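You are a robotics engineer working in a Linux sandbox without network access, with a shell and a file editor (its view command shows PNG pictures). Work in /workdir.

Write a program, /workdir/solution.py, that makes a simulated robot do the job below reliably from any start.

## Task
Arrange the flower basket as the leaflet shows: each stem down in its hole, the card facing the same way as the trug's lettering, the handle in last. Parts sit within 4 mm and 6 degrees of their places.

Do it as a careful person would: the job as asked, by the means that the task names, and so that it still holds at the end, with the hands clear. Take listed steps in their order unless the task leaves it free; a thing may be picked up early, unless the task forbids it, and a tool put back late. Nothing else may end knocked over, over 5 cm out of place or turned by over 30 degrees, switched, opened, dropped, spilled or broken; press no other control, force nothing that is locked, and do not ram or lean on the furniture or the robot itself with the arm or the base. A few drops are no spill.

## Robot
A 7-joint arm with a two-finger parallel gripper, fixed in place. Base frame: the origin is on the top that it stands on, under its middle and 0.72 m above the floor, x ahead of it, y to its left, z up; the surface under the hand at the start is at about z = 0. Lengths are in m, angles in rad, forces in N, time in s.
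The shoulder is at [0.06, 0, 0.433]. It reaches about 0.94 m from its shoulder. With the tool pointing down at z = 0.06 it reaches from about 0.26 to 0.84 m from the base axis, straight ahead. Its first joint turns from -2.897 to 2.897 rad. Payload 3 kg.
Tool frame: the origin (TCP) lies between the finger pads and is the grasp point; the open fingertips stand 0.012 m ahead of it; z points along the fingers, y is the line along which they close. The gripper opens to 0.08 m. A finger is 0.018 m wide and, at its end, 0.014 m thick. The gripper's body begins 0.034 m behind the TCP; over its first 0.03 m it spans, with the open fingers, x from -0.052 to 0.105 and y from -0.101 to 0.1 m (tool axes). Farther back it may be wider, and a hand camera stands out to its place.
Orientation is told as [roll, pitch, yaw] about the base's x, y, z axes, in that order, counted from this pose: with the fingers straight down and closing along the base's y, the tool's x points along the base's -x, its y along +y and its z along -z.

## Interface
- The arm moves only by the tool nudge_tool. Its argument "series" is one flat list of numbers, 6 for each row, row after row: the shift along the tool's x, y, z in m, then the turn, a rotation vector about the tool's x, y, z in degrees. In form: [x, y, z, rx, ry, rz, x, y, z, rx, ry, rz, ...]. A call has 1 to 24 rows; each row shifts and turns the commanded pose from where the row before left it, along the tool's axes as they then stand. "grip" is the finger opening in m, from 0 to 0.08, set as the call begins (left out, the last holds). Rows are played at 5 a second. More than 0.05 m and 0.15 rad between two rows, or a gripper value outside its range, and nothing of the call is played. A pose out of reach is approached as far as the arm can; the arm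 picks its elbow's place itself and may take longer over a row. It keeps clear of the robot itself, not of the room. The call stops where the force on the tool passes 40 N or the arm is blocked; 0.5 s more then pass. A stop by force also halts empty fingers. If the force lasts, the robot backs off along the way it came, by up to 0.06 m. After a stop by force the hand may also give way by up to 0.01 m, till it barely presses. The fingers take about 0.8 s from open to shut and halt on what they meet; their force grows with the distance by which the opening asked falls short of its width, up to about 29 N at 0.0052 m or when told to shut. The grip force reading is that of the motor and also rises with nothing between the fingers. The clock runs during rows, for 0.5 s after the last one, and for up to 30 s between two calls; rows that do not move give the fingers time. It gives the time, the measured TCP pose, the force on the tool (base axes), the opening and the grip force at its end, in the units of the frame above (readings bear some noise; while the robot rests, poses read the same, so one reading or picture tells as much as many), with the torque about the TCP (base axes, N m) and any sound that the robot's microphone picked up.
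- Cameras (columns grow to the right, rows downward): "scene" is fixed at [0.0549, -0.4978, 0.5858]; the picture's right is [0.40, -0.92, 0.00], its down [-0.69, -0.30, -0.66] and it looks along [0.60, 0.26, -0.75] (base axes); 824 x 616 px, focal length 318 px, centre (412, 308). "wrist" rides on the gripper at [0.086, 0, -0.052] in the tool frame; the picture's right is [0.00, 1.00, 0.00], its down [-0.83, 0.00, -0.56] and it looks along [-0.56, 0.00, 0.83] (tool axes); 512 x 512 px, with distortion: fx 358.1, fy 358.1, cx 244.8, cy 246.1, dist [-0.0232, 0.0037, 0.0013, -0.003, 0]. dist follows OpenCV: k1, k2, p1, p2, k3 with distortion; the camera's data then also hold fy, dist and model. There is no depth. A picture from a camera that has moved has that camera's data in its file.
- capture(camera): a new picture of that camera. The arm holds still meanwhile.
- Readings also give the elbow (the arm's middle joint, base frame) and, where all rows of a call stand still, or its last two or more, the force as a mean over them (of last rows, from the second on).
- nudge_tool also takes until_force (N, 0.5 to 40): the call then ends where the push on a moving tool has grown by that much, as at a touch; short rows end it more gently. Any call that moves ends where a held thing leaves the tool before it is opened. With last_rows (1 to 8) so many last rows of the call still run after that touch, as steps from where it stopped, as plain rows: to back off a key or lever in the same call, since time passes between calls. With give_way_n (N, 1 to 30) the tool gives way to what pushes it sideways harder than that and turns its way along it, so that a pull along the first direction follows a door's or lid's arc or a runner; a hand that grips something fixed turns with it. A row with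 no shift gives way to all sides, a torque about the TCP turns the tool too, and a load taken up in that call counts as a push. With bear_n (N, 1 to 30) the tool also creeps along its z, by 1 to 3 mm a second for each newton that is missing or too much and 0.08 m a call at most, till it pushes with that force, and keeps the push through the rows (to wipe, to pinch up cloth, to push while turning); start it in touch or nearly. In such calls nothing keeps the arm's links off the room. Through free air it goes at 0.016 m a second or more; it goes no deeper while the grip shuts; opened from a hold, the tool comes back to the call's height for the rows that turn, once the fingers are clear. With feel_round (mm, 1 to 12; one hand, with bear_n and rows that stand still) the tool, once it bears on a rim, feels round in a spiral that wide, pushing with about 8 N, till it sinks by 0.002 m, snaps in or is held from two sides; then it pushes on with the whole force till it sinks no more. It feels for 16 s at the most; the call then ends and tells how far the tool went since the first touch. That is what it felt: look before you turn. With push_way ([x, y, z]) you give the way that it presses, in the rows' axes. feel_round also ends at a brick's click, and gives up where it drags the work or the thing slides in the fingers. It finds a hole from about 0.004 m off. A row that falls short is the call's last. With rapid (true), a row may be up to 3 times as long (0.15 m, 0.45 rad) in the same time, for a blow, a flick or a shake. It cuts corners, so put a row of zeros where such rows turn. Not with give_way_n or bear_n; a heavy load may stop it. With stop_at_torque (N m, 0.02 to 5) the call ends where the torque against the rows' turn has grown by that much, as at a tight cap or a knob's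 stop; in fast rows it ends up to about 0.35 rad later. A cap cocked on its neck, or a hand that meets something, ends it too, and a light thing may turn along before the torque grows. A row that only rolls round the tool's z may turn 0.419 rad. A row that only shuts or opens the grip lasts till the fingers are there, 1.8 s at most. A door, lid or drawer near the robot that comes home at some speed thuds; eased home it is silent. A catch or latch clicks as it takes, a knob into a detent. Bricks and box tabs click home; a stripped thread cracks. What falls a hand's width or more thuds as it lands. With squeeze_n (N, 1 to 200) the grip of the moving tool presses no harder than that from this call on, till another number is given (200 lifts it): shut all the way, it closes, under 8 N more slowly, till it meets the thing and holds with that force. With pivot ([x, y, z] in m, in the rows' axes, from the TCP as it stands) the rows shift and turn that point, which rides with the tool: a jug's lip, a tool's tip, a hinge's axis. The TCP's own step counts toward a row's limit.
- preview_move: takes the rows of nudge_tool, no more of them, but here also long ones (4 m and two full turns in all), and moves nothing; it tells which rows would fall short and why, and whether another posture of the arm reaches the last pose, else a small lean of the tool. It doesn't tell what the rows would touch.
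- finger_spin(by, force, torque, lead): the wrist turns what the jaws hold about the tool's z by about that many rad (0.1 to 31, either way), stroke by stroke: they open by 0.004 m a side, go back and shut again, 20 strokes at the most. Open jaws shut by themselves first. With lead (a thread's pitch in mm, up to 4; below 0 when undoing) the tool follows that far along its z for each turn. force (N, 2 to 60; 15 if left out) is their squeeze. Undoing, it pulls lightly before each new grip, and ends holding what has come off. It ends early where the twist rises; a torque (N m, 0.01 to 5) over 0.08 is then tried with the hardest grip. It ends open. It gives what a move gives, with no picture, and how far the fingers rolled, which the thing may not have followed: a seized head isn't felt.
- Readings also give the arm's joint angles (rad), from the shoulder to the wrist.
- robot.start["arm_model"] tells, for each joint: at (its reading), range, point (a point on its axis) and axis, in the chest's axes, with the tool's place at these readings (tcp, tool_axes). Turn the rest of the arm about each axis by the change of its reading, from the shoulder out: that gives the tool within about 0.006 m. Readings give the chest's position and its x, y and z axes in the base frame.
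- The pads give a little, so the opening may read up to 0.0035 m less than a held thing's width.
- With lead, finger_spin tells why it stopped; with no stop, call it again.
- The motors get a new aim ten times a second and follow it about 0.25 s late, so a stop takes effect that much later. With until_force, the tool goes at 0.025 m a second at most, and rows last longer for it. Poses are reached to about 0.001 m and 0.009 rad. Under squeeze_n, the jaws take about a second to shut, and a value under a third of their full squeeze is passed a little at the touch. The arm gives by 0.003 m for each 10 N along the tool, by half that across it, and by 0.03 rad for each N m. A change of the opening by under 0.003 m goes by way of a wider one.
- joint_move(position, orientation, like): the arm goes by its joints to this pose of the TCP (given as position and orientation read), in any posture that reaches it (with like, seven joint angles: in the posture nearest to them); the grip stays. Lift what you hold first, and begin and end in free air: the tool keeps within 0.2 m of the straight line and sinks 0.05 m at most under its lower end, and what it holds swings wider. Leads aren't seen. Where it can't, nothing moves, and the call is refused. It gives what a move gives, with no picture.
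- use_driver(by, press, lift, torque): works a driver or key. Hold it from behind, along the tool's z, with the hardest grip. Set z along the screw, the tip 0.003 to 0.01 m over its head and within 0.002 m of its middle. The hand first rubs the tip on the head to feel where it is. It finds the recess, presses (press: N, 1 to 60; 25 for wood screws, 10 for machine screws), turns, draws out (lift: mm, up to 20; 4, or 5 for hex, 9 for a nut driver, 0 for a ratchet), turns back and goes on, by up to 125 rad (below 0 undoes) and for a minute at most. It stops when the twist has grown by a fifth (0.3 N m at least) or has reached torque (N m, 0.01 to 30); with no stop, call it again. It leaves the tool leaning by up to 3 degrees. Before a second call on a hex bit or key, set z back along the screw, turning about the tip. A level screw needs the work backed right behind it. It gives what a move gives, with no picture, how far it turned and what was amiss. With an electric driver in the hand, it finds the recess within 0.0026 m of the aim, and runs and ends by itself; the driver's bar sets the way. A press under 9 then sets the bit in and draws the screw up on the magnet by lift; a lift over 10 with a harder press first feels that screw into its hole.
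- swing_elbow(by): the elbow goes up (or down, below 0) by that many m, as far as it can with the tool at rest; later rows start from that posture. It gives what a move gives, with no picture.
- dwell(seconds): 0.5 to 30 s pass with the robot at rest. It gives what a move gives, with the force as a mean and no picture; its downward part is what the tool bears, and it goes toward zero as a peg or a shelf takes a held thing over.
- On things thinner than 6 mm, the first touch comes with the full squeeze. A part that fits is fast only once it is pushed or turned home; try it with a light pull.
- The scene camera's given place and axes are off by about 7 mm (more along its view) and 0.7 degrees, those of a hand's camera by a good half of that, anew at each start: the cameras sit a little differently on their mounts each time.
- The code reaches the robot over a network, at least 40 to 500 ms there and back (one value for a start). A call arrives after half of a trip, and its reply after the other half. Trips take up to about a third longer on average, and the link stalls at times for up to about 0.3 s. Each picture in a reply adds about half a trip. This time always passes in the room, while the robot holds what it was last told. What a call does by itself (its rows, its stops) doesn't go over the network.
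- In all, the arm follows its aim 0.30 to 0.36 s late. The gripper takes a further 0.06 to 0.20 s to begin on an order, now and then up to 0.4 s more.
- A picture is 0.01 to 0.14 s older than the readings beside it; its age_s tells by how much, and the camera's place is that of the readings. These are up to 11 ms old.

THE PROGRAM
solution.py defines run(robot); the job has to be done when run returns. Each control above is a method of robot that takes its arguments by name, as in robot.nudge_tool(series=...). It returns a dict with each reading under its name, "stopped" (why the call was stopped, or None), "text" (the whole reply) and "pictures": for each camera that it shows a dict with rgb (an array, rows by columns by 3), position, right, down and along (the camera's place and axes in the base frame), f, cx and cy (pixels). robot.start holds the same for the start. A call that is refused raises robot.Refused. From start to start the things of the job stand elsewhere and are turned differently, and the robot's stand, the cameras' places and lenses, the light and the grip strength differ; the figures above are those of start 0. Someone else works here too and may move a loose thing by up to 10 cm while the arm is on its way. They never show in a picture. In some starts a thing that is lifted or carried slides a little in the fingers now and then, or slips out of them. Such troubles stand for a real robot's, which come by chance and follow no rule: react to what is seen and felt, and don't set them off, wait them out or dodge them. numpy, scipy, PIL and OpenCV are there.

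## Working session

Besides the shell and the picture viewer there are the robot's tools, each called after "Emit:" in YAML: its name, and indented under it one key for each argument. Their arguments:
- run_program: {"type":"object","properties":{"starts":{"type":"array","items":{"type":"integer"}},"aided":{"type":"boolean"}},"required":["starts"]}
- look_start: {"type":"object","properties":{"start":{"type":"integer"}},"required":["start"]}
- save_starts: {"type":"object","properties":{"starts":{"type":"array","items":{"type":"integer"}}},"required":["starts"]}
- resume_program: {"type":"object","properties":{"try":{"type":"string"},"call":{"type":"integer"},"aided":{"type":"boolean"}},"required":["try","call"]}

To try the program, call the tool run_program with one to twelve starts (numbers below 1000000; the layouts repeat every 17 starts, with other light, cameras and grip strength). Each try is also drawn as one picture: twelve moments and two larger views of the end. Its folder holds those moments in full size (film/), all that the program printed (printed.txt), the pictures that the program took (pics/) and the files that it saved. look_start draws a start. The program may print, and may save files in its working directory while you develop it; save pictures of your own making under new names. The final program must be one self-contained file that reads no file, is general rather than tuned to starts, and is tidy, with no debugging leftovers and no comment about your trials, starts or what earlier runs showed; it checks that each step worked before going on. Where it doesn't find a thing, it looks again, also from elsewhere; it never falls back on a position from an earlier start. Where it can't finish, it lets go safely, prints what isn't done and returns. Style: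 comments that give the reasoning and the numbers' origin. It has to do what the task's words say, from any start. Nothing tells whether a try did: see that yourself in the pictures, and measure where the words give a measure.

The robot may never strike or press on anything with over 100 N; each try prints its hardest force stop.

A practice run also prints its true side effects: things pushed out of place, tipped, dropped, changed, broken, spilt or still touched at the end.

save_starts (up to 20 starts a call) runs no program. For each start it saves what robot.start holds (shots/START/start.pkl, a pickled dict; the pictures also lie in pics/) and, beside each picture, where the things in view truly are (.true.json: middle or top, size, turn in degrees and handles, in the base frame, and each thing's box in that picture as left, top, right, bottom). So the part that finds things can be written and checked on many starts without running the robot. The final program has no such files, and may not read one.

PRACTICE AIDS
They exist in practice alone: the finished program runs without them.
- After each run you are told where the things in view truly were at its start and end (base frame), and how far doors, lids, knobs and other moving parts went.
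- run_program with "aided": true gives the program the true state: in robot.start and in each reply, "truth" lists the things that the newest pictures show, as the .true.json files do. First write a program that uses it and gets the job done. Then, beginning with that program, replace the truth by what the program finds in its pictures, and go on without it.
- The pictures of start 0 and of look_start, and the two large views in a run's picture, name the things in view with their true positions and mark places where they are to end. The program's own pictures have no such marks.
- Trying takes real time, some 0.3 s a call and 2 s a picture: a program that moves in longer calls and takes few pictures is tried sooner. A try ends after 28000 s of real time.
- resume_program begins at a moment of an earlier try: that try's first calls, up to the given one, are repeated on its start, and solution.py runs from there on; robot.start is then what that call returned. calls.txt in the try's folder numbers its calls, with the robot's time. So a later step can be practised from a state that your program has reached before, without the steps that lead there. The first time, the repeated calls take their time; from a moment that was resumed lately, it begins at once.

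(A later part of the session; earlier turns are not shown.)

```bash
cd /workdir; cat parts/30_arm.py
```

```text
# ---------------------------------------------------------------------------------------------
# The arm: its kinematics, ways between poses, and the calls that move it.
# ---------------------------------------------------------------------------------------------

OPEN = 0.08


class Chain:
    """Forward and inverse kinematics from the arm model that the robot gives."""

    SPARE = 0.06  # rad to keep from a joint's ends; the model is good to about 0.01 rad

    def __init__(self, start):
        model = start["arm_model"]
        chest = pose(start["chest position"], np.transpose(start["chest axes"]))
        self.rest = np.array(model["at"])
        self.low, self.high = np.transpose(model["range"])
        self.axes = unit(np.array(model["axis"]) @ chest[:3, :3].T)
        self.points = carry(chest, model["point"])
        self.tool = chest @ pose(model["tcp"], np.transpose(model["tool_axes"]))
        self.crosses = np.cross(np.eye(3), self.axes[:, None])
        # Balls round the links, each with the joint it rides on: upper arm, elbow, forearm,
        # wrist. The forearm's flat half and the wrist's cap lie on the right of the arm.
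        shoulder, upper, elbow, wrist = self.points[1:5]
        left, along = self.axes[5], self.axes[4]
        self.links = [(2, rod((shoulder + upper) / 2, upper, 0.07)),
                      (3, rod(elbow - 0.05 * self.axes[3], elbow + 0.05 * self.axes[3], 0.07)),
                      (4, rod(wrist - 0.33 * along, wrist - 0.2 * along, 0.065)),
                      (4, rod(wrist - 0.2 * along - 0.05 * left, wrist - 0.08 * left, 0.045)),
                      (5, rod(wrist - 0.07 * left, wrist, 0.058))]

    def motions(self, joints):
        """How each link has moved from the model's posture: n x 7 poses."""
        angle = (joints - self.rest)[..., None, None]
        rotation = np.eye(3) + np.sin(angle) * self.crosses \
            + (1 - np.cos(angle)) * (self.crosses @ self.crosses)
        result = pose(self.points - (rotation @ self.points[..., None])[..., 0], rotation)
        for joint in range(1, 7):
            result[:, joint] = result[:, joint - 1] @ result[:, joint]
        return result

    def forward(self, joints):
        return self.motions(joints)[:, 6] @ self.tool

    def link_balls(self, joints):
        moved = self.motions(joints)
        middles = np.concatenate([carry(moved[:, j], balls[:, :3]) for j, balls in self.links], 1)
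        return middles, np.concatenate([balls[:, 3] for _, balls in self.links])

    def spare(self, joints):
        return np.minimum(joints - self.low, self.high - joints).min(-1)

    def strain(self, joints):
        """A cost that is low for postures with the elbow up and all joints off their ends."""
        near = np.maximum(0.45 - np.minimum(joints - self.low, self.high - joints), 0)
        return 6 * (near ** 2).sum(-1) + 0.12 * joints[..., 2] ** 2 + 0.04 * joints[..., 4] ** 2 \
            + 2 * np.maximum(0.7 - joints[..., 3], 0)

    def solve(self, joints, tools, rounds, ease=0.0):
        """Damped least-squares steps toward the tool poses, and whether each got there. With
        ease the elbow also swings to less strain; without, it moves least, as the robot's does."""
        for _ in range(rounds):
            moved = self.motions(joints)
            now = moved[:, 6] @ self.tool
            axes = (moved[..., :3, :3] @ self.axes[..., None])[..., 0]
            points = (moved[..., :3, :3] @ self.points[..., None])[..., 0] + moved[..., :3, 3]
            # Turns count as the shift they cause 0.3 m away.
            columns = np.concatenate([np.cross(axes, now[:, None, :3, 3] - points), 0.3 * axes], -1)
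            turn = turn_of(tools[:, :3, :3] @ np.swapaxes(now[:, :3, :3], 1, 2))
            error = np.concatenate([tools[:, :3, 3] - now[:, :3, 3], 0.3 * turn], -1)
            push = np.maximum(0.45 - (joints - self.low), 0) - np.maximum(0.45 - (self.high - joints), 0)
            wish = ease * (3 * push - joints * (0, 0, 0.12, 0, 0.04, 0, 0))
            rows = np.swapaxes(columns, 1, 2)
            damping = (2e-5 + 0.05 * (error ** 2).sum(-1))[:, None, None] * np.eye(6)
            wanted = error[..., None] - rows @ wish[..., None]
            step = wish + (columns @ np.linalg.solve(rows @ columns + damping, wanted))[..., 0]
            step /= np.maximum(np.abs(step).max(-1, keepdims=True) / 0.5, 1)
            joints = np.clip(joints + step, self.low + self.SPARE, self.high - self.SPARE)
        length, angle = gap_between(self.forward(joints), tools)
        return joints, (length < 0.0015) & (angle < 0.01)

    def postures(self, tools, now):
        """Postures for each tool pose, from several first guesses: n x guesses x 7, and which hold."""
        shapes = np.array([(0, 0.2, 0, 2.2, 0, 0.8, 0), (0.6, 0.3, -0.7, 2.2, 1.2, 1.0, 0),
                           (-0.6, 0.3, 0.7, 2.2, -1.2, 1.0, 0), (0.9, 0.6, -1.2, 2.3, -1.3, 0.8, 0),
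                           (-0.9, 0.6, 1.2, 2.3, 1.3, 0.8, 0)])
        wrist = carry(tools, (0.0, 0.0, -0.2)) - self.points[0]
        guess = np.tile(shapes, (len(tools), 1, 1))
        guess[..., 0] += np.arctan2(wrist[:, 1], wrist[:, 0])[:, None]
        guess = np.concatenate([guess, np.tile(now, (len(tools), 1, 1))], 1).reshape(-1, 7)
        goals = np.repeat(tools, len(shapes) + 1, 0)
        # The last joint starts at the roll that fits best, taken within its range.
        left = np.swapaxes(self.forward(guess)[:, :3, :3], 1, 2) @ goals[:, :3, :3]
        roll = guess[:, 6] + np.arctan2(left[:, 1, 0] - left[:, 0, 1], left[:, 0, 0] + left[:, 1, 1])
        middle = (self.low[6] + self.high[6]) / 2
        guess[:, 6] = (roll - middle + np.pi) % (2 * np.pi) - np.pi + middle
        joints, _ = self.solve(np.clip(guess, self.low, self.high), goals, 22, ease=0.35)
        joints, good = self.solve(joints, goals, 5)
        return joints.reshape(len(tools), -1, 7), good.reshape(len(tools), -1)

    def track(self, joints, way):
        """The postures along a row of close poses, or None if the arm cannot follow it."""
        result, joints = [], joints[None]
        for tool in way:
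            after, good = self.solve(joints, tool[None], 3)
            if not good[0] or np.abs(after - joints).max() > 0.45:
                return None
            joints = after
            result.append(joints[0])
        return np.array(result)


class Arm:
    """The robot, with its last readings and the pose that it was last told."""

    def __init__(self, robot):
        self.robot, self.chain = robot, Chain(robot.start)
        self.load = NO_BALLS  # what the hand holds, in the tool's axes
        self._read(robot.start)
        self.aim, self.opening = self.tool, self.width

    def _read(self, reply):
        rotation = Rotation.from_euler("xyz", reply["orientation"]).as_matrix() @ TOOL_DOWN
        self.tool = pose(reply["position"], rotation)
        self.joints = np.array(reply["joint angles"])
        self.width, self.force = reply["grip_width"], np.array(reply["wrist_force"])
        self.stopped = reply["stopped"]

    # -- Calls ---------------------------------------------------------------------------------

    def _play(self, way, rest=1, **options):
        """Plays close poses as rows, then rests; tells whether the tool got there unhindered."""
        way = np.concatenate([way, np.repeat(way[-1:], rest, 0)])
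        for first in range(0, len(way), 24):
            part = way[first:first + 24]
            steps = inverse(np.concatenate([self.aim[None], part[:-1]])) @ part
            rows = np.column_stack([steps[:, :3, 3], np.degrees(turn_of(steps[:, :3, :3]))])
            self._read(self.robot.nudge_tool(series=rows.round(6).ravel().tolist(), **options))
            self.aim = part[-1]
            if self.stopped:
                break
        length, angle = gap_between(self.aim, self.tool)
        if self.stopped or length > 0.006 or angle > 0.04:
            self.aim = self.tool
            return False
        return True

    def line(self, *stops, step=0.035, **options):
        """Goes straight from stop to stop at step m a row (a row lasts 0.2 s)."""
        corners = [self.aim, *stops]
        turn = min(0.13, 4 * step)
        return self._play(np.concatenate([straight(a, b, step, turn)
                                          for a, b in zip(corners, corners[1:])]), **options)

    def shift(self, offset, **options):
        return self.line(shifted(self.aim, offset), **options)

    def trim(self, goal, point):
        """Brings the tool to goal, as judged at a point that rides with it. Joint friction leaves
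        about 0.7 mm after any move, and a full correction overshoots, so it makes 70 % at a time."""
        for _ in range(4):
            at = carry(self.tool, point)
            shift, turn = carry(goal, point) - at, turn_of(goal[:3, :3] @ self.tool[:3, :3].T)
            if norm(shift * (1, 1, 0.5)) < 0.0004 and norm(turn) < 0.004:
                break
            self.line(pose(at + 0.7 * shift, spin(0.7 * turn)) @ pose(-at) @ self.aim)

    def grip(self, opening, **options):
        """Sets the opening and waits for the fingers; returns the width that they then read."""
        self.opening = float(np.clip(opening, 0, OPEN))
        self._play(self.aim[None], rest=0, grip=self.opening, **options)
        return self.width

    def swing(self, joints, tool):
        """Goes by the joints to a pose; tells whether it got there in the posture asked."""
        with warnings.catch_warnings(action="ignore"):  # at a pitch of 90 degrees any roll will do
            angles = Rotation.from_matrix(tool[:3, :3] @ TOOL_DOWN).as_euler("xyz")
        try:
            self._read(self.robot.joint_move(position=tool[:3, 3].tolist(),
                                             orientation=angles.tolist(), like=joints.tolist()))
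        except self.robot.Refused:
            return False
        arrived = not self.stopped and gap_between(tool, self.tool)[0] < 0.006
        self.aim = tool if arrived else self.tool
        return arrived

    # -- Ways ----------------------------------------------------------------------------------

    def body_gap(self, joints, obstacles):
        """What is left between the arm's links and the obstacles, beyond the room they need."""
        middles, radii = self.chain.link_balls(joints)
        others = Obstacles(shape for shape in obstacles.shapes if shape is not STAND)
        gap = (others.point_gap(middles) - radii).min(1) - ARM_ROOM
        # Only the forearm and the wrist can swing down to the stand.
        far = len(self.chain.links[0][1]) + len(self.chain.links[1][1])
        to_stand = (Obstacles([STAND]).point_gap(middles[:, far:]) - radii[far:]).min(1)
        return np.minimum(gap, to_stand)

    def _gaps(self, tools, joints, obstacles):
        hand = hand_boxes(max(self.opening, self.width))
        return np.minimum.reduce([obstacles.hand_gap(tools, hand), self.body_gap(joints, obstacles),
                                  obstacles.load_gap(tools, self.load)])

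    def _straight_way(self, joints, start, end, obstacles, room):
        """The posture after a straight move that keeps room from the obstacles, else None.
        Near an end that is itself closer than that, the move only has to come no closer."""
        way = np.concatenate([start[None], straight(start, end, 0.015, 0.08)])
        from_start, to_end = (norm(way[:, :3, 3] - each[:3, 3]) for each in (start, end))

        def keeps_off(gaps):
            need = np.minimum(min(gaps[0], 0.001) + 0.06 * from_start, min(gaps[-1], 0.001) + 0.06 * to_end)
            return (gaps >= np.minimum(need - 0.001, room)).all()

        if not keeps_off(obstacles.hand_gap(way, hand_boxes(max(self.opening, self.width)))) \
                or not keeps_off(obstacles.load_gap(way, self.load)):
            return None
        postures = self.chain.track(joints, way)
        return postures[-1] if postures is not None and keeps_off(self.body_gap(postures, obstacles)) else None

    def _swing_way(self, start, end, obstacles):
        """The postures to swing through, or None if the swing is not clear by 25 mm."""
        share = np.linspace(0, 1, int(np.abs(end - start).max() / 0.05) + 2)[:, None]
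        postures = start + share * (end - start)
        tools = self.chain.forward(postures)
        if self._gaps(tools, postures, obstacles).min() < 0.025:
            return None
        # The robot refuses a swing that strays 0.2 m from the line or dips 0.05 m: split those.
        places = tools[:, :3, 3]
        stray = norm(places - (places[0] + share * (places[-1] - places[0]))).max()
        if stray < 0.13 and places[:, 2].min() > min(places[0, 2], places[-1, 2]) - 0.03:
            return [end]
        halves = [self._swing_way(a, b, obstacles)
                  for a, b in ((start, (start + end) / 2), ((start + end) / 2, end))]
        return None if None in halves else halves[0] + halves[1]

    def holding(self, width, load):
        """The arm as it would be with another opening and load, to plan with."""
        other = copy.copy(self)
        other.opening, other.width, other.load = width, width, load
        return other

    def exits(self, joints, tool, obstacles):
        """Yields poses in free air that can be reached straight from a pose, nearest first, each
        with its distance and its posture. Up is tried first, then back, then aslant."""
        inward = unit((self.chain.points[0] - tool[:3, 3]) * (1, 1, 0))
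        inward *= np.clip(4 * norm((tool[:3, 3] - self.chain.points[0])[:2]) - 1.8, -0.4, 0.6)
        ways = unit([UP, UP - 0.4 * tool[:3, 2], UP + inward, -tool[:3, 2], *cone(0.6, 1.1, count=8)])
        hand = hand_boxes(max(self.opening, self.width))
        for length in (0.0, 0.07, 0.14, 0.22, 0.32):
            ends = shifted(tool, length * ways[:None if length else 1])
            ends = ends[np.minimum(obstacles.hand_gap(ends, hand), obstacles.load_gap(ends, self.load)) > 0.027]
            for end in ends:
                after = self._straight_way(joints, tool, end, obstacles, 0.008)
                if after is not None and self._gaps(end[None], after[None], obstacles)[0] > 0.027:
                    yield length, after, end
                    break

    def lowest(self, tool):
        """The height of the lowest point of the hand and its load at a pose."""
        middles, halves, _ = hand_boxes(max(self.opening, self.width))
        return tool[2, 3] + min((middles @ tool[2, :3] - halves @ np.abs(tool[2, :3])).min(),
                                (self.load[:, :3] @ tool[2, :3] - self.load[:, 3]).min(initial=0))

    def withdraw(self, obstacles, height=0.0):
        """Goes straight out to free air, and on up, if it can, till the hand is well over a height."""
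        _, joints, end = next(self.exits(self.joints, self.aim, obstacles), (0, self.joints, self.aim))
        stops, lack = [end], height + 0.04 - self.lowest(end)
        for rise in np.array([1, 0.6, 0.3] if lack > 0.005 and height else []) * lack:
            after = self._straight_way(joints, end, shifted(end, rise * UP), obstacles, 0.012)
            if after is not None and self.chain.strain(after) < self.chain.strain(joints) + 0.4 \
                    and self._gaps(shifted(end, rise * UP)[None], after[None], obstacles)[0] > 0.027:
                stops.append(shifted(end, rise * UP))
                break
        if gap_between(self.aim, stops[-1])[0] > 0.001:
            self.line(*stops, step=0.025)

    def _hubs(self, first, last):
        """Postures with the hand high and near the base, to pass through on a long way."""
        def azimuth(joints):
            x, y, _ = self.chain.forward(joints[None])[0, :3, 3] - self.chain.points[0]
            return np.arctan2(y, x)
        return [np.array([azimuth(joints), lean, 0, bend, 0, np.pi - bend - lean, (first[6] + last[6]) / 2])
                for lean, bend in ((-0.45, 2.35), (-0.1, 1.9)) for joints in (first, last, (first + last) / 2)]

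    def route(self, joints, tool, obstacles, onward=()):
        """Legs to a pose, each (posture or None for a straight move, pose); None if there is no
        way. A straight move is taken if the arm can also follow the onward poses after it."""
        length, angle = gap_between(self.aim, tool)
        if length < 0.35 and angle < 1.7:
            after = self._straight_way(self.joints, self.aim, tool, obstacles, 0.012)
            if after is not None and self.chain.strain(after) < self.chain.strain(joints) + 0.3 \
                    and self.follows(after, [tool, *onward], obstacles) is not None:
                return [(None, tool)]
        pairs = sorted(itertools.product(self.exits(self.joints, self.aim, obstacles),
                                         self.exits(joints, tool, obstacles)),
                       key=lambda pair: pair[0][0] + pair[1][0])
        for by_hub in (False, True):
            for (rise, first, out), (sink, last, into) in pairs[::-1][:4] if by_hub else pairs:
                for via in [[hub] for hub in self._hubs(first, last)] if by_hub else [[]]:
                    corners, swings = [first, *via, last], []
                    for a, b in zip(corners, corners[1:]):
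                        part = self._swing_way(a, b, obstacles)
                        if part is None:
                            break
                        swings += part
                    else:
                        legs = [(each, self.chain.forward(each[None])[0]) for each in swings[:-1]]
                        return [(None, out)] * (rise > 0) + legs + [(last, into)] \
                            + [(None, tool)] * (sink > 0)
        return None

    def follows(self, joints, stops, obstacles):
        """The posture after going straight through some stops with the links clear, else None."""
        way = [stops[0][None]] + [straight(a, b, 0.02, 0.1) for a, b in zip(stops, stops[1:])]
        postures = self.chain.track(joints, np.concatenate(way))
        return postures[-1] if postures is not None and self.body_gap(postures, obstacles).min() > 0 else None

    def travel(self, legs):
        """Goes along a route; tells whether it got to the end."""
        return all(self.line(tool) if joints is None else self.swing(joints, tool)
                   for joints, tool in legs)

    def reachable(self, tools, obstacles, effort=0.1):
        """For each pose the best posture and its cost (infinite where there is none)."""
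        joints, good = self.chain.postures(tools, self.joints)
        cost = self.chain.strain(joints) + effort * np.abs(joints - self.joints).max(-1)
        gap = np.full(good.shape, -1.0)
        gap[good] = self.body_gap(joints[good], obstacles)
        cost = np.where(gap > 0, cost + 20 * np.maximum(0.02 - gap, 0), np.inf)
        best = cost.argmin(1)
        return joints[np.arange(len(tools)), best], cost.min(1)

    def go_to_any(self, tools, costs, obstacles, height):
        """Goes to the cheapest of some poses that is clear, within reach and over a height, if
        there is one. It keeps over that height on the way too, unless it cannot rise to it."""
        wider = Obstacles(obstacles.shapes + [slab(height)])
        self.withdraw(obstacles, height)
        on_the_way = wider if self.lowest(self.aim) > height + 0.03 else obstacles
        gap = np.minimum(wider.hand_gap(tools, hand_boxes(max(self.opening, self.width))),
                         wider.load_gap(tools, self.load))
        costs = np.where(gap > 0.015, costs + 10 * np.maximum(0.03 - gap, 0), np.inf)
        order = cheapest(costs)
        for first in range(0, min(len(order), 400), 80):
            batch = order[first:first + 80]
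            joints, strain = self.reachable(tools[batch], wider)
            for best in cheapest(costs[batch] + strain)[:3]:
                legs = self.route(joints[best], tools[batch[best]], on_the_way)
                if legs is not None and self.travel(legs):
                    return True
        return False
```

```bash
cd /workdir; cat parts/40_picture.py parts/50_table.py parts/60_look.py parts/65_things.py
```

```text
# ---------------------------------------------------------------------------------------------
# Pictures: where their pixels look, and what colour they are.
# ---------------------------------------------------------------------------------------------

# Hue, how far it may be off, and the least and most saturation of each material, read from
# pictures with the colour cast taken out. The table and the walls stay under 0.1 of saturation.
COLOURS = {"blue": (205, 18, 0.16, 2), "green": (120, 66, 0.05, 2), "wood": (28, 13, 0.25, 0.78),
           "yellow": (44, 12, 0.62, 2), "purple": (272, 24, 0.20, 2), "pink": (334, 14, 0.20, 0.58),
           "red": (353, 11, 0.55, 2)}


def ramp(values, level, width):
    """Goes from 0 to 1 as values pass level, over width."""
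    return np.clip((values - level) / width + 0.5, 0, 1)


class Camera:
    """What is learnt about one camera in this run: its colour cast and its mounting error."""

    def __init__(self):
        self.error, self.balance = np.eye(4), None

    def learn_colours(self, rgb):
        """Takes the darker greys of a picture for the table."""
        pixels = rgb[::4, ::4].reshape(-1, 3) + 1.0
        top = pixels.max(1)
        grey = pixels[(pixels.min(1) > 0.72 * top) & (top > 30)]
        grey = grey[grey[:, 1] < 1.5 * np.percentile(grey[:, 1], 15)]
        self.balance = np.median(grey[:, 1:2] / grey, 0)


class Picture:
    """A picture with its lens's distortion taken out."""

    def __init__(self, data, camera):
        self.camera, self.focal, self.masks = camera, data["f"], {}
        self.lens = np.array([[data["f"], 0, data["cx"]], [0, data.get("fy", data["f"]), data["cy"]], [0, 0, 1]])
        axes = np.column_stack([data["right"], data["down"], data["along"]])
        self.given = pose(data["position"], Rotation.from_matrix(axes).as_matrix())
        rgb = np.ascontiguousarray(data["rgb"], np.uint8)
        source = cv2.initUndistortRectifyMap(self.lens, np.array(data.get("dist", np.zeros(5)), float),
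                                             None, self.lens, rgb.shape[1::-1], cv2.CV_32FC1)
        self.rgb = cv2.remap(rgb, *source, cv2.INTER_CUBIC, borderMode=cv2.BORDER_REPLICATE)
        self.clear = np.full(rgb.shape[:2], 255, np.uint8)  # 0 where the fingers are
        if camera.balance is None:
            camera.learn_colours(self.rgb)

    @property
    def frame(self):
        return self.given @ self.camera.error

    @property
    def eye(self):
        return self.frame[:3, 3]

    def pixels(self, points):
        """Where points fall in the picture; outside it if they are behind the camera."""
        frame = self.frame
        scaled = self.lens @ frame[:3, :3].T @ (np.reshape(points, (-1, 3)) - frame[:3, 3]).T
        pixels = np.where(scaled[2] > 0.005, scaled[:2] / np.maximum(scaled[2], 0.005), -1000)
        return np.clip(pixels, -3000, 3000).T.reshape(np.shape(points)[:-1] + (2,))

    def rays(self, pixels):
        scaled = np.column_stack([pixels, np.ones(len(pixels))])
        return unit(scaled @ np.linalg.inv(self.lens).T) @ self.frame[:3, :3].T

    def scale(self, points):
        """Pixels to a metre at these points."""
        return self.focal / np.maximum((points - self.eye) @ self.frame[:3, 2], 0.01)

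    def blank(self, points):
        """Leaves out the part of the picture that a convex body covers, with 4 pixels to spare."""
        along = self.frame[:3, 2]
        ahead = points + np.maximum(0.01 - (points - self.eye) @ along, 0)[:, None] * along
        hull = cv2.convexHull(self.pixels(ahead).round().astype(np.int32))
        cv2.fillConvexPoly(self.clear, hull, 0)
        cv2.polylines(self.clear, [hull], True, 0, 8)

    def shows(self, pixels):
        return self.sample(self.clear, pixels) > 0.99

    @staticmethod
    def sample(image, pixels):
        """An image's values between its pixels, with 255 as 1; 0 outside it."""
        count = pixels.size // 2
        rows = np.zeros((count // 4096 + 1, min(count + 1, 4096), 2), np.float32)  # remap's size limit
        rows.reshape(-1, 2)[:count] = pixels.reshape(-1, 2)
        values = cv2.remap(image, rows, None, cv2.INTER_LINEAR).reshape(-1, *image.shape[2:])
        return values[:count].reshape(pixels.shape[:-1] + image.shape[2:]) / np.float32(255)

    def balanced(self):
        """The picture without its colour cast, smoothed just enough to quiet the grain."""
        return cv2.GaussianBlur(self.rgb * self.camera.balance.astype(np.float32), (0, 0), 0.7) + 3

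    def mask(self, colour):
        """How well each pixel fits a colour, from 0 to 255."""
        if not self.masks:
            rgb = self.balanced()
            hue, saturation, value = cv2.split(cv2.cvtColor(rgb, cv2.COLOR_RGB2HSV))
            fits = {name: ramp(-np.abs((hue - middle + 180) % 360 - 180), -off, 6)
                    * ramp(saturation, least, 0.1) * ramp(-saturation, -most, 0.1)
                    for name, (middle, off, least, most) in COLOURS.items()}
            # A thin stem blurs into its ground. Grey, wood and the trug's blue all have their
            # green halfway between their red and blue, so any more than that is the stem's.
            fits["green"] *= ramp(1 - (rgb[..., 0] + rgb[..., 2]) / (2 * rgb[..., 1]), 0.11, 0.1)
            # The light varies more than twofold over the table, so paper and petals are told by
            # being greyish and brighter than what is round them, or by lying on wood. In the shade
            # the card takes on the board's colour, up to a saturation of 0.31; wood's is over 0.4.
            around = cv2.blur(cv2.erode(cv2.blur(value, (7, 7)), np.ones((15, 15))), (51, 51))
            bright = ramp(value / around + 0.5 * cv2.blur(fits["wood"], (41, 41)), 1.5, 0.3)
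            for name, most in (("pale", 0.3), ("card", 0.355)):
                fits[name] = bright * ramp(-saturation, -most, 0.07) * (1 - fits["blue"]) * (1 - fits["green"])
            self.masks = {name: (255 * fit).astype(np.uint8) for name, fit in fits.items()}
        return self.masks[colour]

# ---------------------------------------------------------------------------------------------
# A first, rough map: where on the table there are things at all.
# ---------------------------------------------------------------------------------------------

CELL = 0.01
_LINE = np.arange(-1.1, 1.1, CELL)
GROUND = np.stack([*np.meshgrid(_LINE, _LINE, indexing="ij"), np.zeros((len(_LINE),) * 2)], -1)


def disc(radius):
    return cv2.getStructuringElement(cv2.MORPH_ELLIPSE, (2 * radius + 1,) * 2)


def coloured_ground(picture):
    """The cells of GROUND under big coloured things that have dark, grey table round them.
    That leaves out the leaflet's prints and whatever lies on the wooden table next door."""
    places = GROUND + 0.02 * UP
    pixels, way = picture.pixels(places), picture.eye - places
    seen = picture.shows(pixels) & (norm(way[..., :2]) < 2.2 * way[..., 2]) & (norm(GROUND) < 1.0)
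    _, saturation, value = cv2.split(cv2.cvtColor(255 * picture.sample(picture.balanced(), pixels), cv2.COLOR_RGB2HSV))
    coloured = seen & (saturation > 0.27) & (value > 20)
    labels, count = ndimage.label(cv2.morphologyEx(coloured.astype(np.uint8), cv2.MORPH_OPEN, disc(2)))
    found = np.zeros_like(seen)
    for index in range(1, count + 1):
        blob = (labels == index).astype(np.uint8)
        rim = seen & (cv2.dilate(blob, disc(4)) > cv2.dilate(blob, disc(1)))
        dark = (saturation[rim] < 0.27) & (value[rim] < 1.1 * np.percentile(value[blob > 0], 80))
        if 0.007 < blob.sum() * CELL ** 2 < 0.25 and dark.sum() > 0.58 * rim.sum():
            found |= blob > 0
    return found


def fence(corners):
    """Walls round the convex hull of places known to be inside the room."""
    hull = cv2.convexHull(np.asarray(corners, np.float32)[:, :2].copy())
    hull = cv2.approxPolyDP(hull, 0.015, True)[:, 0].astype(float)
    walls = []
    for a, b in zip(hull, np.roll(hull, -1, 0)):
        out = unit((b[1] - a[1], a[0] - b[0]))
        out *= np.sign(out @ (a - hull.mean(0)))
        walls.append(box(flat_pose(*a, np.arctan2(out[1], out[0])), (0, -3, -1), (1, 3, 2)))
    return Shape(walls)



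# ---------------------------------------------------------------------------------------------
# Looking: bringing the hand's camera to where it sees a place.
# ---------------------------------------------------------------------------------------------


class Eyes:
    """Takes pictures, and keeps those of the hand's camera."""

    def __init__(self, robot, arm):
        self.robot, self.arm, self.pictures = robot, arm, []
        self.wrist, self.scene = Camera(), Camera()
        self.held = []  # the convex parts of what the hand holds, in the tool's axes
        first = Picture(robot.start["pictures"]["wrist"], Camera())
        self.mount = inverse(arm.tool) @ first.given

    def overview(self):
        return Picture(self.robot.capture(camera="scene")["pictures"]["scene"], self.scene)

    def shoot(self):
        return Picture(self.robot.capture(camera="wrist")["pictures"]["wrist"], self.wrist)

    def keep(self, picture):
        """Keeps the picture just taken as one of the table: the fingers and what they hold are left out."""
        fingers = [corners(middle - half, middle + half) for middle, half, _ in zip(*hand_boxes(self.arm.width, body=False))]
        for points in fingers + self.held:
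            picture.blank(carry(self.arm.tool, points))
        self.pictures.append(picture)
        return picture

    def snap(self):
        return self.keep(self.shoot())

    def look(self, target, directions, costs, distances, obstacles, height):
        """A picture of target from one of the directions, each with its cost, and from one of the
        distances, the first being best; None if the arm gets to none of them."""
        eyes = target + np.multiply.outer(distances, directions).reshape(-1, 3)
        cost = np.add.outer(0.25 * np.arange(len(distances)), costs).ravel()
        along = unit(target - eyes)
        right = unit(np.cross(along, (0.6, 0.8, 0.01)))
        axes = np.stack([right, np.cross(along, right), along], -1)
        rolls = spin(np.arange(12)[:, None] * np.pi / 6 * UP)
        tools = (pose(eyes[:, None], axes[:, None] @ rolls) @ inverse(self.mount)).reshape(-1, 4, 4)
        # Poses with the fingers pointing down are the easiest on the arm's wrist.
        cost = np.repeat(cost, len(rolls)) + 0.5 * (1 + tools[:, 2, 2]) \
            + 0.05 * gap_between(self.arm.aim, tools)[1]
        return self.snap() if self.arm.go_to_any(tools, cost, obstacles, height) else None


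# ---------------------------------------------------------------------------------------------
# The things of the job. Their measures were taken from calibrated pictures of the hand's camera.
# ---------------------------------------------------------------------------------------------

# A convex piece of one colour; its outline is checked every spacing m and counts by trust.
Part = namedtuple("Part", "colour points spacing trust", defaults=(0.004, 1.0))


@dataclass(eq=False)
class Kind:
    name: str
    parts: list        # what a fit sees
    shape: Shape       # what the hand keeps off
    marks: list        # for a search: each a colour, points that have it, and points that do not
    anchor: tuple      # where a search begins: colours, point, and radius (None: stands flat)
    turns: np.ndarray  # the orientations that a search tries
    end_on: tuple = (1, 0, 0)  # how badly it shows from along each of its axes
    writing: tuple = None      # half length, -y and z of its line of writing
    drum: tuple = None         # a flower's head: from z, to z, radius


@dataclass(eq=False)
class Thing:
    kind: Kind
    frame: np.ndarray

    def shape(self, frame=None):
        frame = self.frame if frame is None else frame
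        boxes, balls = self.kind.shape
        return Shape([(frame @ own, half) for own, half in boxes], carry_balls(frame, balls))

    def balls(self, tool):
        """The thing as balls in a tool's axes; each box is filled with them."""
        balls = [self.kind.shape.balls[::2]]
        for frame, half in self.kind.shape.boxes:
            radius = np.clip(half.min(), 0.003, 0.01)
            inner = lattice(*[np.linspace(-each, each, int(1.2 * each / radius) + 2)
                              for each in np.maximum(half - radius, 0)])
            balls.append(np.column_stack([carry(frame, inner), np.full(len(inner), radius)]))
        return carry_balls(inverse(tool) @ self.frame, np.concatenate(balls))

    @property
    def upright(self):
        return self.frame[2, 2] > 0.7

    @property
    def anchor(self):
        return carry(self.frame, self.kind.anchor[1])

    @property
    def points(self):
        return carry(self.frame, np.concatenate([part.points for part in self.kind.parts]))

    @property
    def middle(self):
        return (self.points.min(0) + self.points.max(0)) / 2


def lattice(xs, ys, zs):
    return np.array(list(itertools.product(*map(np.atleast_1d, (xs, ys, zs)))), float)


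def corners(low, high, bevel=0.0):
    middle, half = np.add(low, high) / 2, np.subtract(high, low) / 2
    insets = bevel * (1 - np.eye(3)) if bevel else np.zeros((1, 3))
    return (middle + lattice(*[(-1, 1)] * 3) * (half - insets[:, None])).reshape(-1, 3)


def lathe(*profile, count=20):
    """Rings round the z axis, each given as (z, radius) in mm."""
    ring = heading(np.arange(count) * 2 * np.pi / count)
    return np.concatenate([z * UP + radius * ring for z, radius in profile]) / 1000


def tube(start, end, radius):
    first, second = across(unit(np.subtract(end, start)))
    ring = lathe((0, 1000 * radius), count=12)[:, :2] @ np.array([first, second])
    return np.concatenate([start + ring, end + ring])


def stem(length):
    """A flower's stem or the card's pick: 3.9 mm thick, with a round tip."""
    return lathe((0.4, 1), (2, 1.95), (length, 1.95), count=12)


def rim(half_x, half_y, z):
    """Points round a rectangle."""
    return np.concatenate([lattice(half_x * np.linspace(-0.85, 0.85, 5), (-half_y, half_y), z),
                           lattice((-half_x, half_x), half_y * np.linspace(-0.7, 0.7, 3), z)])


def solid(*spans):
    return [box(np.eye(4), low, high) for low, high in spans]


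def yaws(step, whole=360):
    return spin(np.radians(np.arange(0, whole, step))[:, None] * UP)


ON_ITS_BACK = spin((-np.pi / 2, 0, 0))
STEM = 0.002

# The trug: origin under its middle, x along it, the lettering on its -y side.
TRUG_SPAN = (-0.1255, -0.0375, 0), (0.1255, 0.0375, 0.05)
TRUG = Kind("trug", [Part("blue", corners(*TRUG_SPAN))], Shape(solid(TRUG_SPAN)),
            [("blue", rim(0.118, 0.031, 0.048), rim(0.15, 0.062, 0.04))],
            (("blue", "green"), (0, 0, 0.045), None), yaws(6, 180), writing=(0.05, 0.0375, 0.026))
TRUG_FLOOR = 0.012

# The brick: origin under its middle, x along it; five holes in each of two rows.
BRICK_SPAN = (-0.1, -0.027, 0), (0.1, 0.027, 0.058)
BRICK = Kind("brick", [Part("green", corners(*BRICK_SPAN, 0.0012))], Shape(solid(BRICK_SPAN)),
             [("green", rim(0.092, 0.02, 0.05), rim(0.125, 0.052, 0.045))],
             (("green",), (0, 0, 0.05), None), yaws(6, 180))
BRICK_TOP, HOLE_PITCH, HOLE_ROW, HOLE_DEPTH = 0.058, 0.04, 0.016, 0.028

# The two boards: origin under the middle; the flowers' one has three rails, the other three blocks.
BOARD_TOP = 0.008
BOARD_SPAN = (-0.145, -0.1, 0), (0.145, 0.1, BOARD_TOP)
RAILS = [((-half, y - 0.012, 0), (half, y + 0.012, 0.034))
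         for half, y in ((0.117, -0.06), (0.117, 0.01), (0.062, 0.075))]
BLOCKS = [((x - 0.013, y - 0.013, 0), (x + 0.013, y + 0.013, 0.036))
          for x, y in ((-0.113, 0.07), (0.113, 0.07), (0, 0.023))]
RACK, BOARD = (Kind(name, [Part("wood", corners(*BOARD_SPAN), 0.008)], Shape(solid(BOARD_SPAN, *on_it)),
                    [("wood", rim(0.135, 0.09, 0.008), rim(0.165, 0.12, 0.008))],
                    (("wood", "green"), (0, 0, 0.008), None), yaws(6, 180))
               for name, on_it in (("flower board", RAILS), ("handle board", BLOCKS)))

# The leaflet: origin under the middle of its front foot, y toward the wall. It leans back.
LEAFLET_LEAN, LEAFLET_HALF, LEAFLET_HEIGHT, LEAFLET_DEPTH = 0.468, 0.21, 0.297, 0.193
SHEET = pose(rotation=spin((-LEAFLET_LEAN, 0, 0)))
LEAFLET = Kind(
    "leaflet", [Part("pale", carry(SHEET, lattice((-LEAFLET_HALF, LEAFLET_HALF), 0, (0, LEAFLET_HEIGHT))), 0.008)],
    Shape([box(SHEET, (-LEAFLET_HALF, -0.003, 0), (LEAFLET_HALF, 0.1, LEAFLET_HEIGHT + 0.003))]),
    [("pale", carry(SHEET, lattice(np.linspace(-0.2, 0.2, 12), 0, 0.012)), lattice(np.linspace(-0.2, 0.2, 12), -0.015, 0)),
     *[("pale", *(carry(SHEET, lattice(side * x, 0, (0.015, 0.035, 0.055, 0.075))) for x in (0.198, 0.235)))
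       for side in (-1, 1)]],
    (("pale",), (0, 0.006, 0.012), None), yaws(5))

# The handle: origin between the tips of its legs, x along its bar, z up.
LEG_X, BAR_Z, CANE, WRAP, WRAP_HALF, BEND = 0.113, 0.195, 0.005, 0.007, 0.036, 0.06
_ANGLES = np.linspace(0, np.pi / 2, 5)
_HALF_ARCH = np.array([(LEG_X, 0, 0.028), (LEG_X, 0, 0.08), *np.column_stack(
    [LEG_X - BEND + BEND * np.cos(_ANGLES), 0 * _ANGLES, BAR_Z - BEND + BEND * np.sin(_ANGLES)]),
    (WRAP_HALF, 0, BAR_Z)])
CANES = [(a * (side, 1, 1), b * (side, 1, 1)) for side in (-1, 1) for a, b in zip(_HALF_ARCH, _HALF_ARCH[1:])]
TIPS = [(np.array((x, 0, 0)), np.array((x, 0, 0.028))) for x in (-LEG_X, LEG_X)]
_WRAP = (-WRAP_HALF, 0, BAR_Z), (WRAP_HALF, 0, BAR_Z)
HANDLE = Kind(
    "handle", [Part("purple", tube(*_WRAP, WRAP), 0.002)] + [Part("wood", tube(a, b, CANE)) for a, b in CANES],
    Shape(balls=np.concatenate([rod(*_WRAP, WRAP)] + [rod(a, b, CANE + 0.001) for a, b in CANES + TIPS])),
    [("purple", lattice(np.linspace(-0.03, 0.03, 7), 0, BAR_Z),
      np.concatenate([lattice((-0.048, 0.048), 0, BAR_Z), lattice(0, (-0.02, 0.02), BAR_Z)])),
     ("wood", np.array([(a + b) / 2 for a, b in CANES]), lattice((-0.14, 0.14), 0, (0.1, 0.17)))],
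    (("purple",), (0, 0, BAR_Z), 0.018), np.concatenate([yaws(3, 180), yaws(3) @ ON_ITS_BACK]),
    end_on=(1.5, 0, 1.5))

# The card: origin at the tip of its pick, z up, the print on its -y side.
CARD_SPAN = (-0.02, -0.0026, 0.0455), (0.02, 0, 0.074)
CARD = Kind(
    "card", [Part("card", corners(*CARD_SPAN), 0.002), Part("wood", stem(45.5), 0.003)],
    Shape(solid(CARD_SPAN), rod((0, 0, STEM), (0, 0, 0.045), STEM)),
    [("card", lattice((-0.016, -0.009, 0.009, 0.016), -0.0013, (0.048, 0.06, 0.07)),
      np.concatenate([lattice((-0.028, 0.028), 0, (0.05, 0.068)), lattice((-0.012, 0.012), 0, (0.034, 0.084))])),
     ("wood", lattice(0, 0, (0.01, 0.02, 0.03, 0.038)), np.zeros((0, 3)))],
    (("card",), (0, 0, 0.06), 0.017), np.concatenate([yaws(6, 180), yaws(6) @ ON_ITS_BACK]),
    end_on=(1.5, 0, 2), writing=(0.016, 0.0026, 0.053))

# Flowers: origin at the stem's tip, z toward the head. A search tries 1500 even directions.
_RISE = np.linspace(-0.9999, 0.9999, 1500)
_AXES = heading(np.arange(1500) * 2.39996) * np.sqrt(1 - _RISE[:, None] ** 2) + _RISE[:, None] * UP
ANY_AXIS = spin(unit(np.cross(UP, _AXES)) * np.arccos(_RISE)[:, None])


def flower(name, colours, calyx, head, drum):
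    """A flower from the (z, radius) profiles of its calyx and its head, in mm. To the touch the
    head is a drum, given as (from z, to z, radius)."""
    neck, (widest, radius) = calyx[0][0], max(head, key=lambda ring: ring[1])
    middle = (head[0][0] + head[-1][0]) / 2
    parts = [Part("green", stem(neck), 0.002),
             Part(colours[0], lathe(*head), 0.002, 0.15), Part("green", lathe(*calyx), 0.002, 0.15)]
    along = np.linspace(3, calyx[-1][0], 12)
    inner = [(z, 0.7 * r) for z, r in head[1:] if r > 0.6 * radius]
    marks = [(colours[0], lathe(*inner, count=6), lathe((widest, 1.4 * radius + 6), count=8)),
             ("green", lattice(0, 0, along / 1000), lathe((along[3], 12), (along[6], 12), count=5))]
    balls = [rod((0, 0, STEM), (0, 0, neck / 1000), STEM)]
    low, high, wide = drum
    for z, r in calyx + [(z, wide) for z in np.linspace(low + 3, high - 3, (high - low) // 6)]:
        ring = lathe((z, max(r - 3, 0)), count=int(max(1, 1.3 * (r - 3))))
        balls.append(np.column_stack([ring, np.full(len(ring), 0.003)]))
    return Kind(name, parts, Shape(balls=np.concatenate(balls)), marks,
                (colours, (0, 0, middle / 1000), max(radius, 14) / 1000), ANY_AXIS, end_on=(0, 0, 2),
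                drum=np.array(drum) / 1000)


_ROSE = ([(46.5, 4), (51, 7)], [(52.5, 8), (56, 12), (60, 14.5), (66, 14), (69.5, 10.3), (71, 4)],
         (54, 72, 15))
RED_ROSE, PINK_ROSE = flower("red rose", ("red",), *_ROSE), flower("pink rose", ("pink",), *_ROSE)
DAISY = flower("daisy", ("pale", "yellow"), [(86.5, 4.5), (93, 7)],
               [(94, 5), (97, 13), (102, 19.5), (105, 18)], (95, 108, 20))
SUNFLOWER = flower("sunflower", ("yellow",), [(120.5, 4.5), (127, 7)],
                   [(128, 7), (131, 17), (136, 26.3), (138.5, 25)], (129, 142, 27))
LAVENDER = flower("lavender", ("purple",), [(87, 2.1), (89, 2.1)],
                  [(89, 3), (93, 7.4), (103, 7.1), (112, 6.7), (121, 6.1), (130, 5.3), (138, 4.6),
                   (142.5, 2.5)], (90, 145, 7))
ROSES = (RED_ROSE, PINK_ROSE)


def lying(kind, point, yaw, floor=0.0, tip_floor=0.0):
    """A flower that lies with its head at a point and its stem trailing behind a heading; its x
    points down. With no floor for the tip it balances level on its head, as roses do."""
    low, high, radius = kind.drum
    rise = 0 if tip_floor is None else np.arctan((floor + radius - tip_floor - STEM) / (low - STEM))
    rotation = spin(yaw * UP) @ spin((0, np.pi / 2 - rise, 0))
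    head = (point[0], point[1], floor + radius * np.cos(rise) + (high - low) / 2 * np.sin(rise))
    return pose(head, rotation) @ pose((0, 0, -(low + high) / 2))
```

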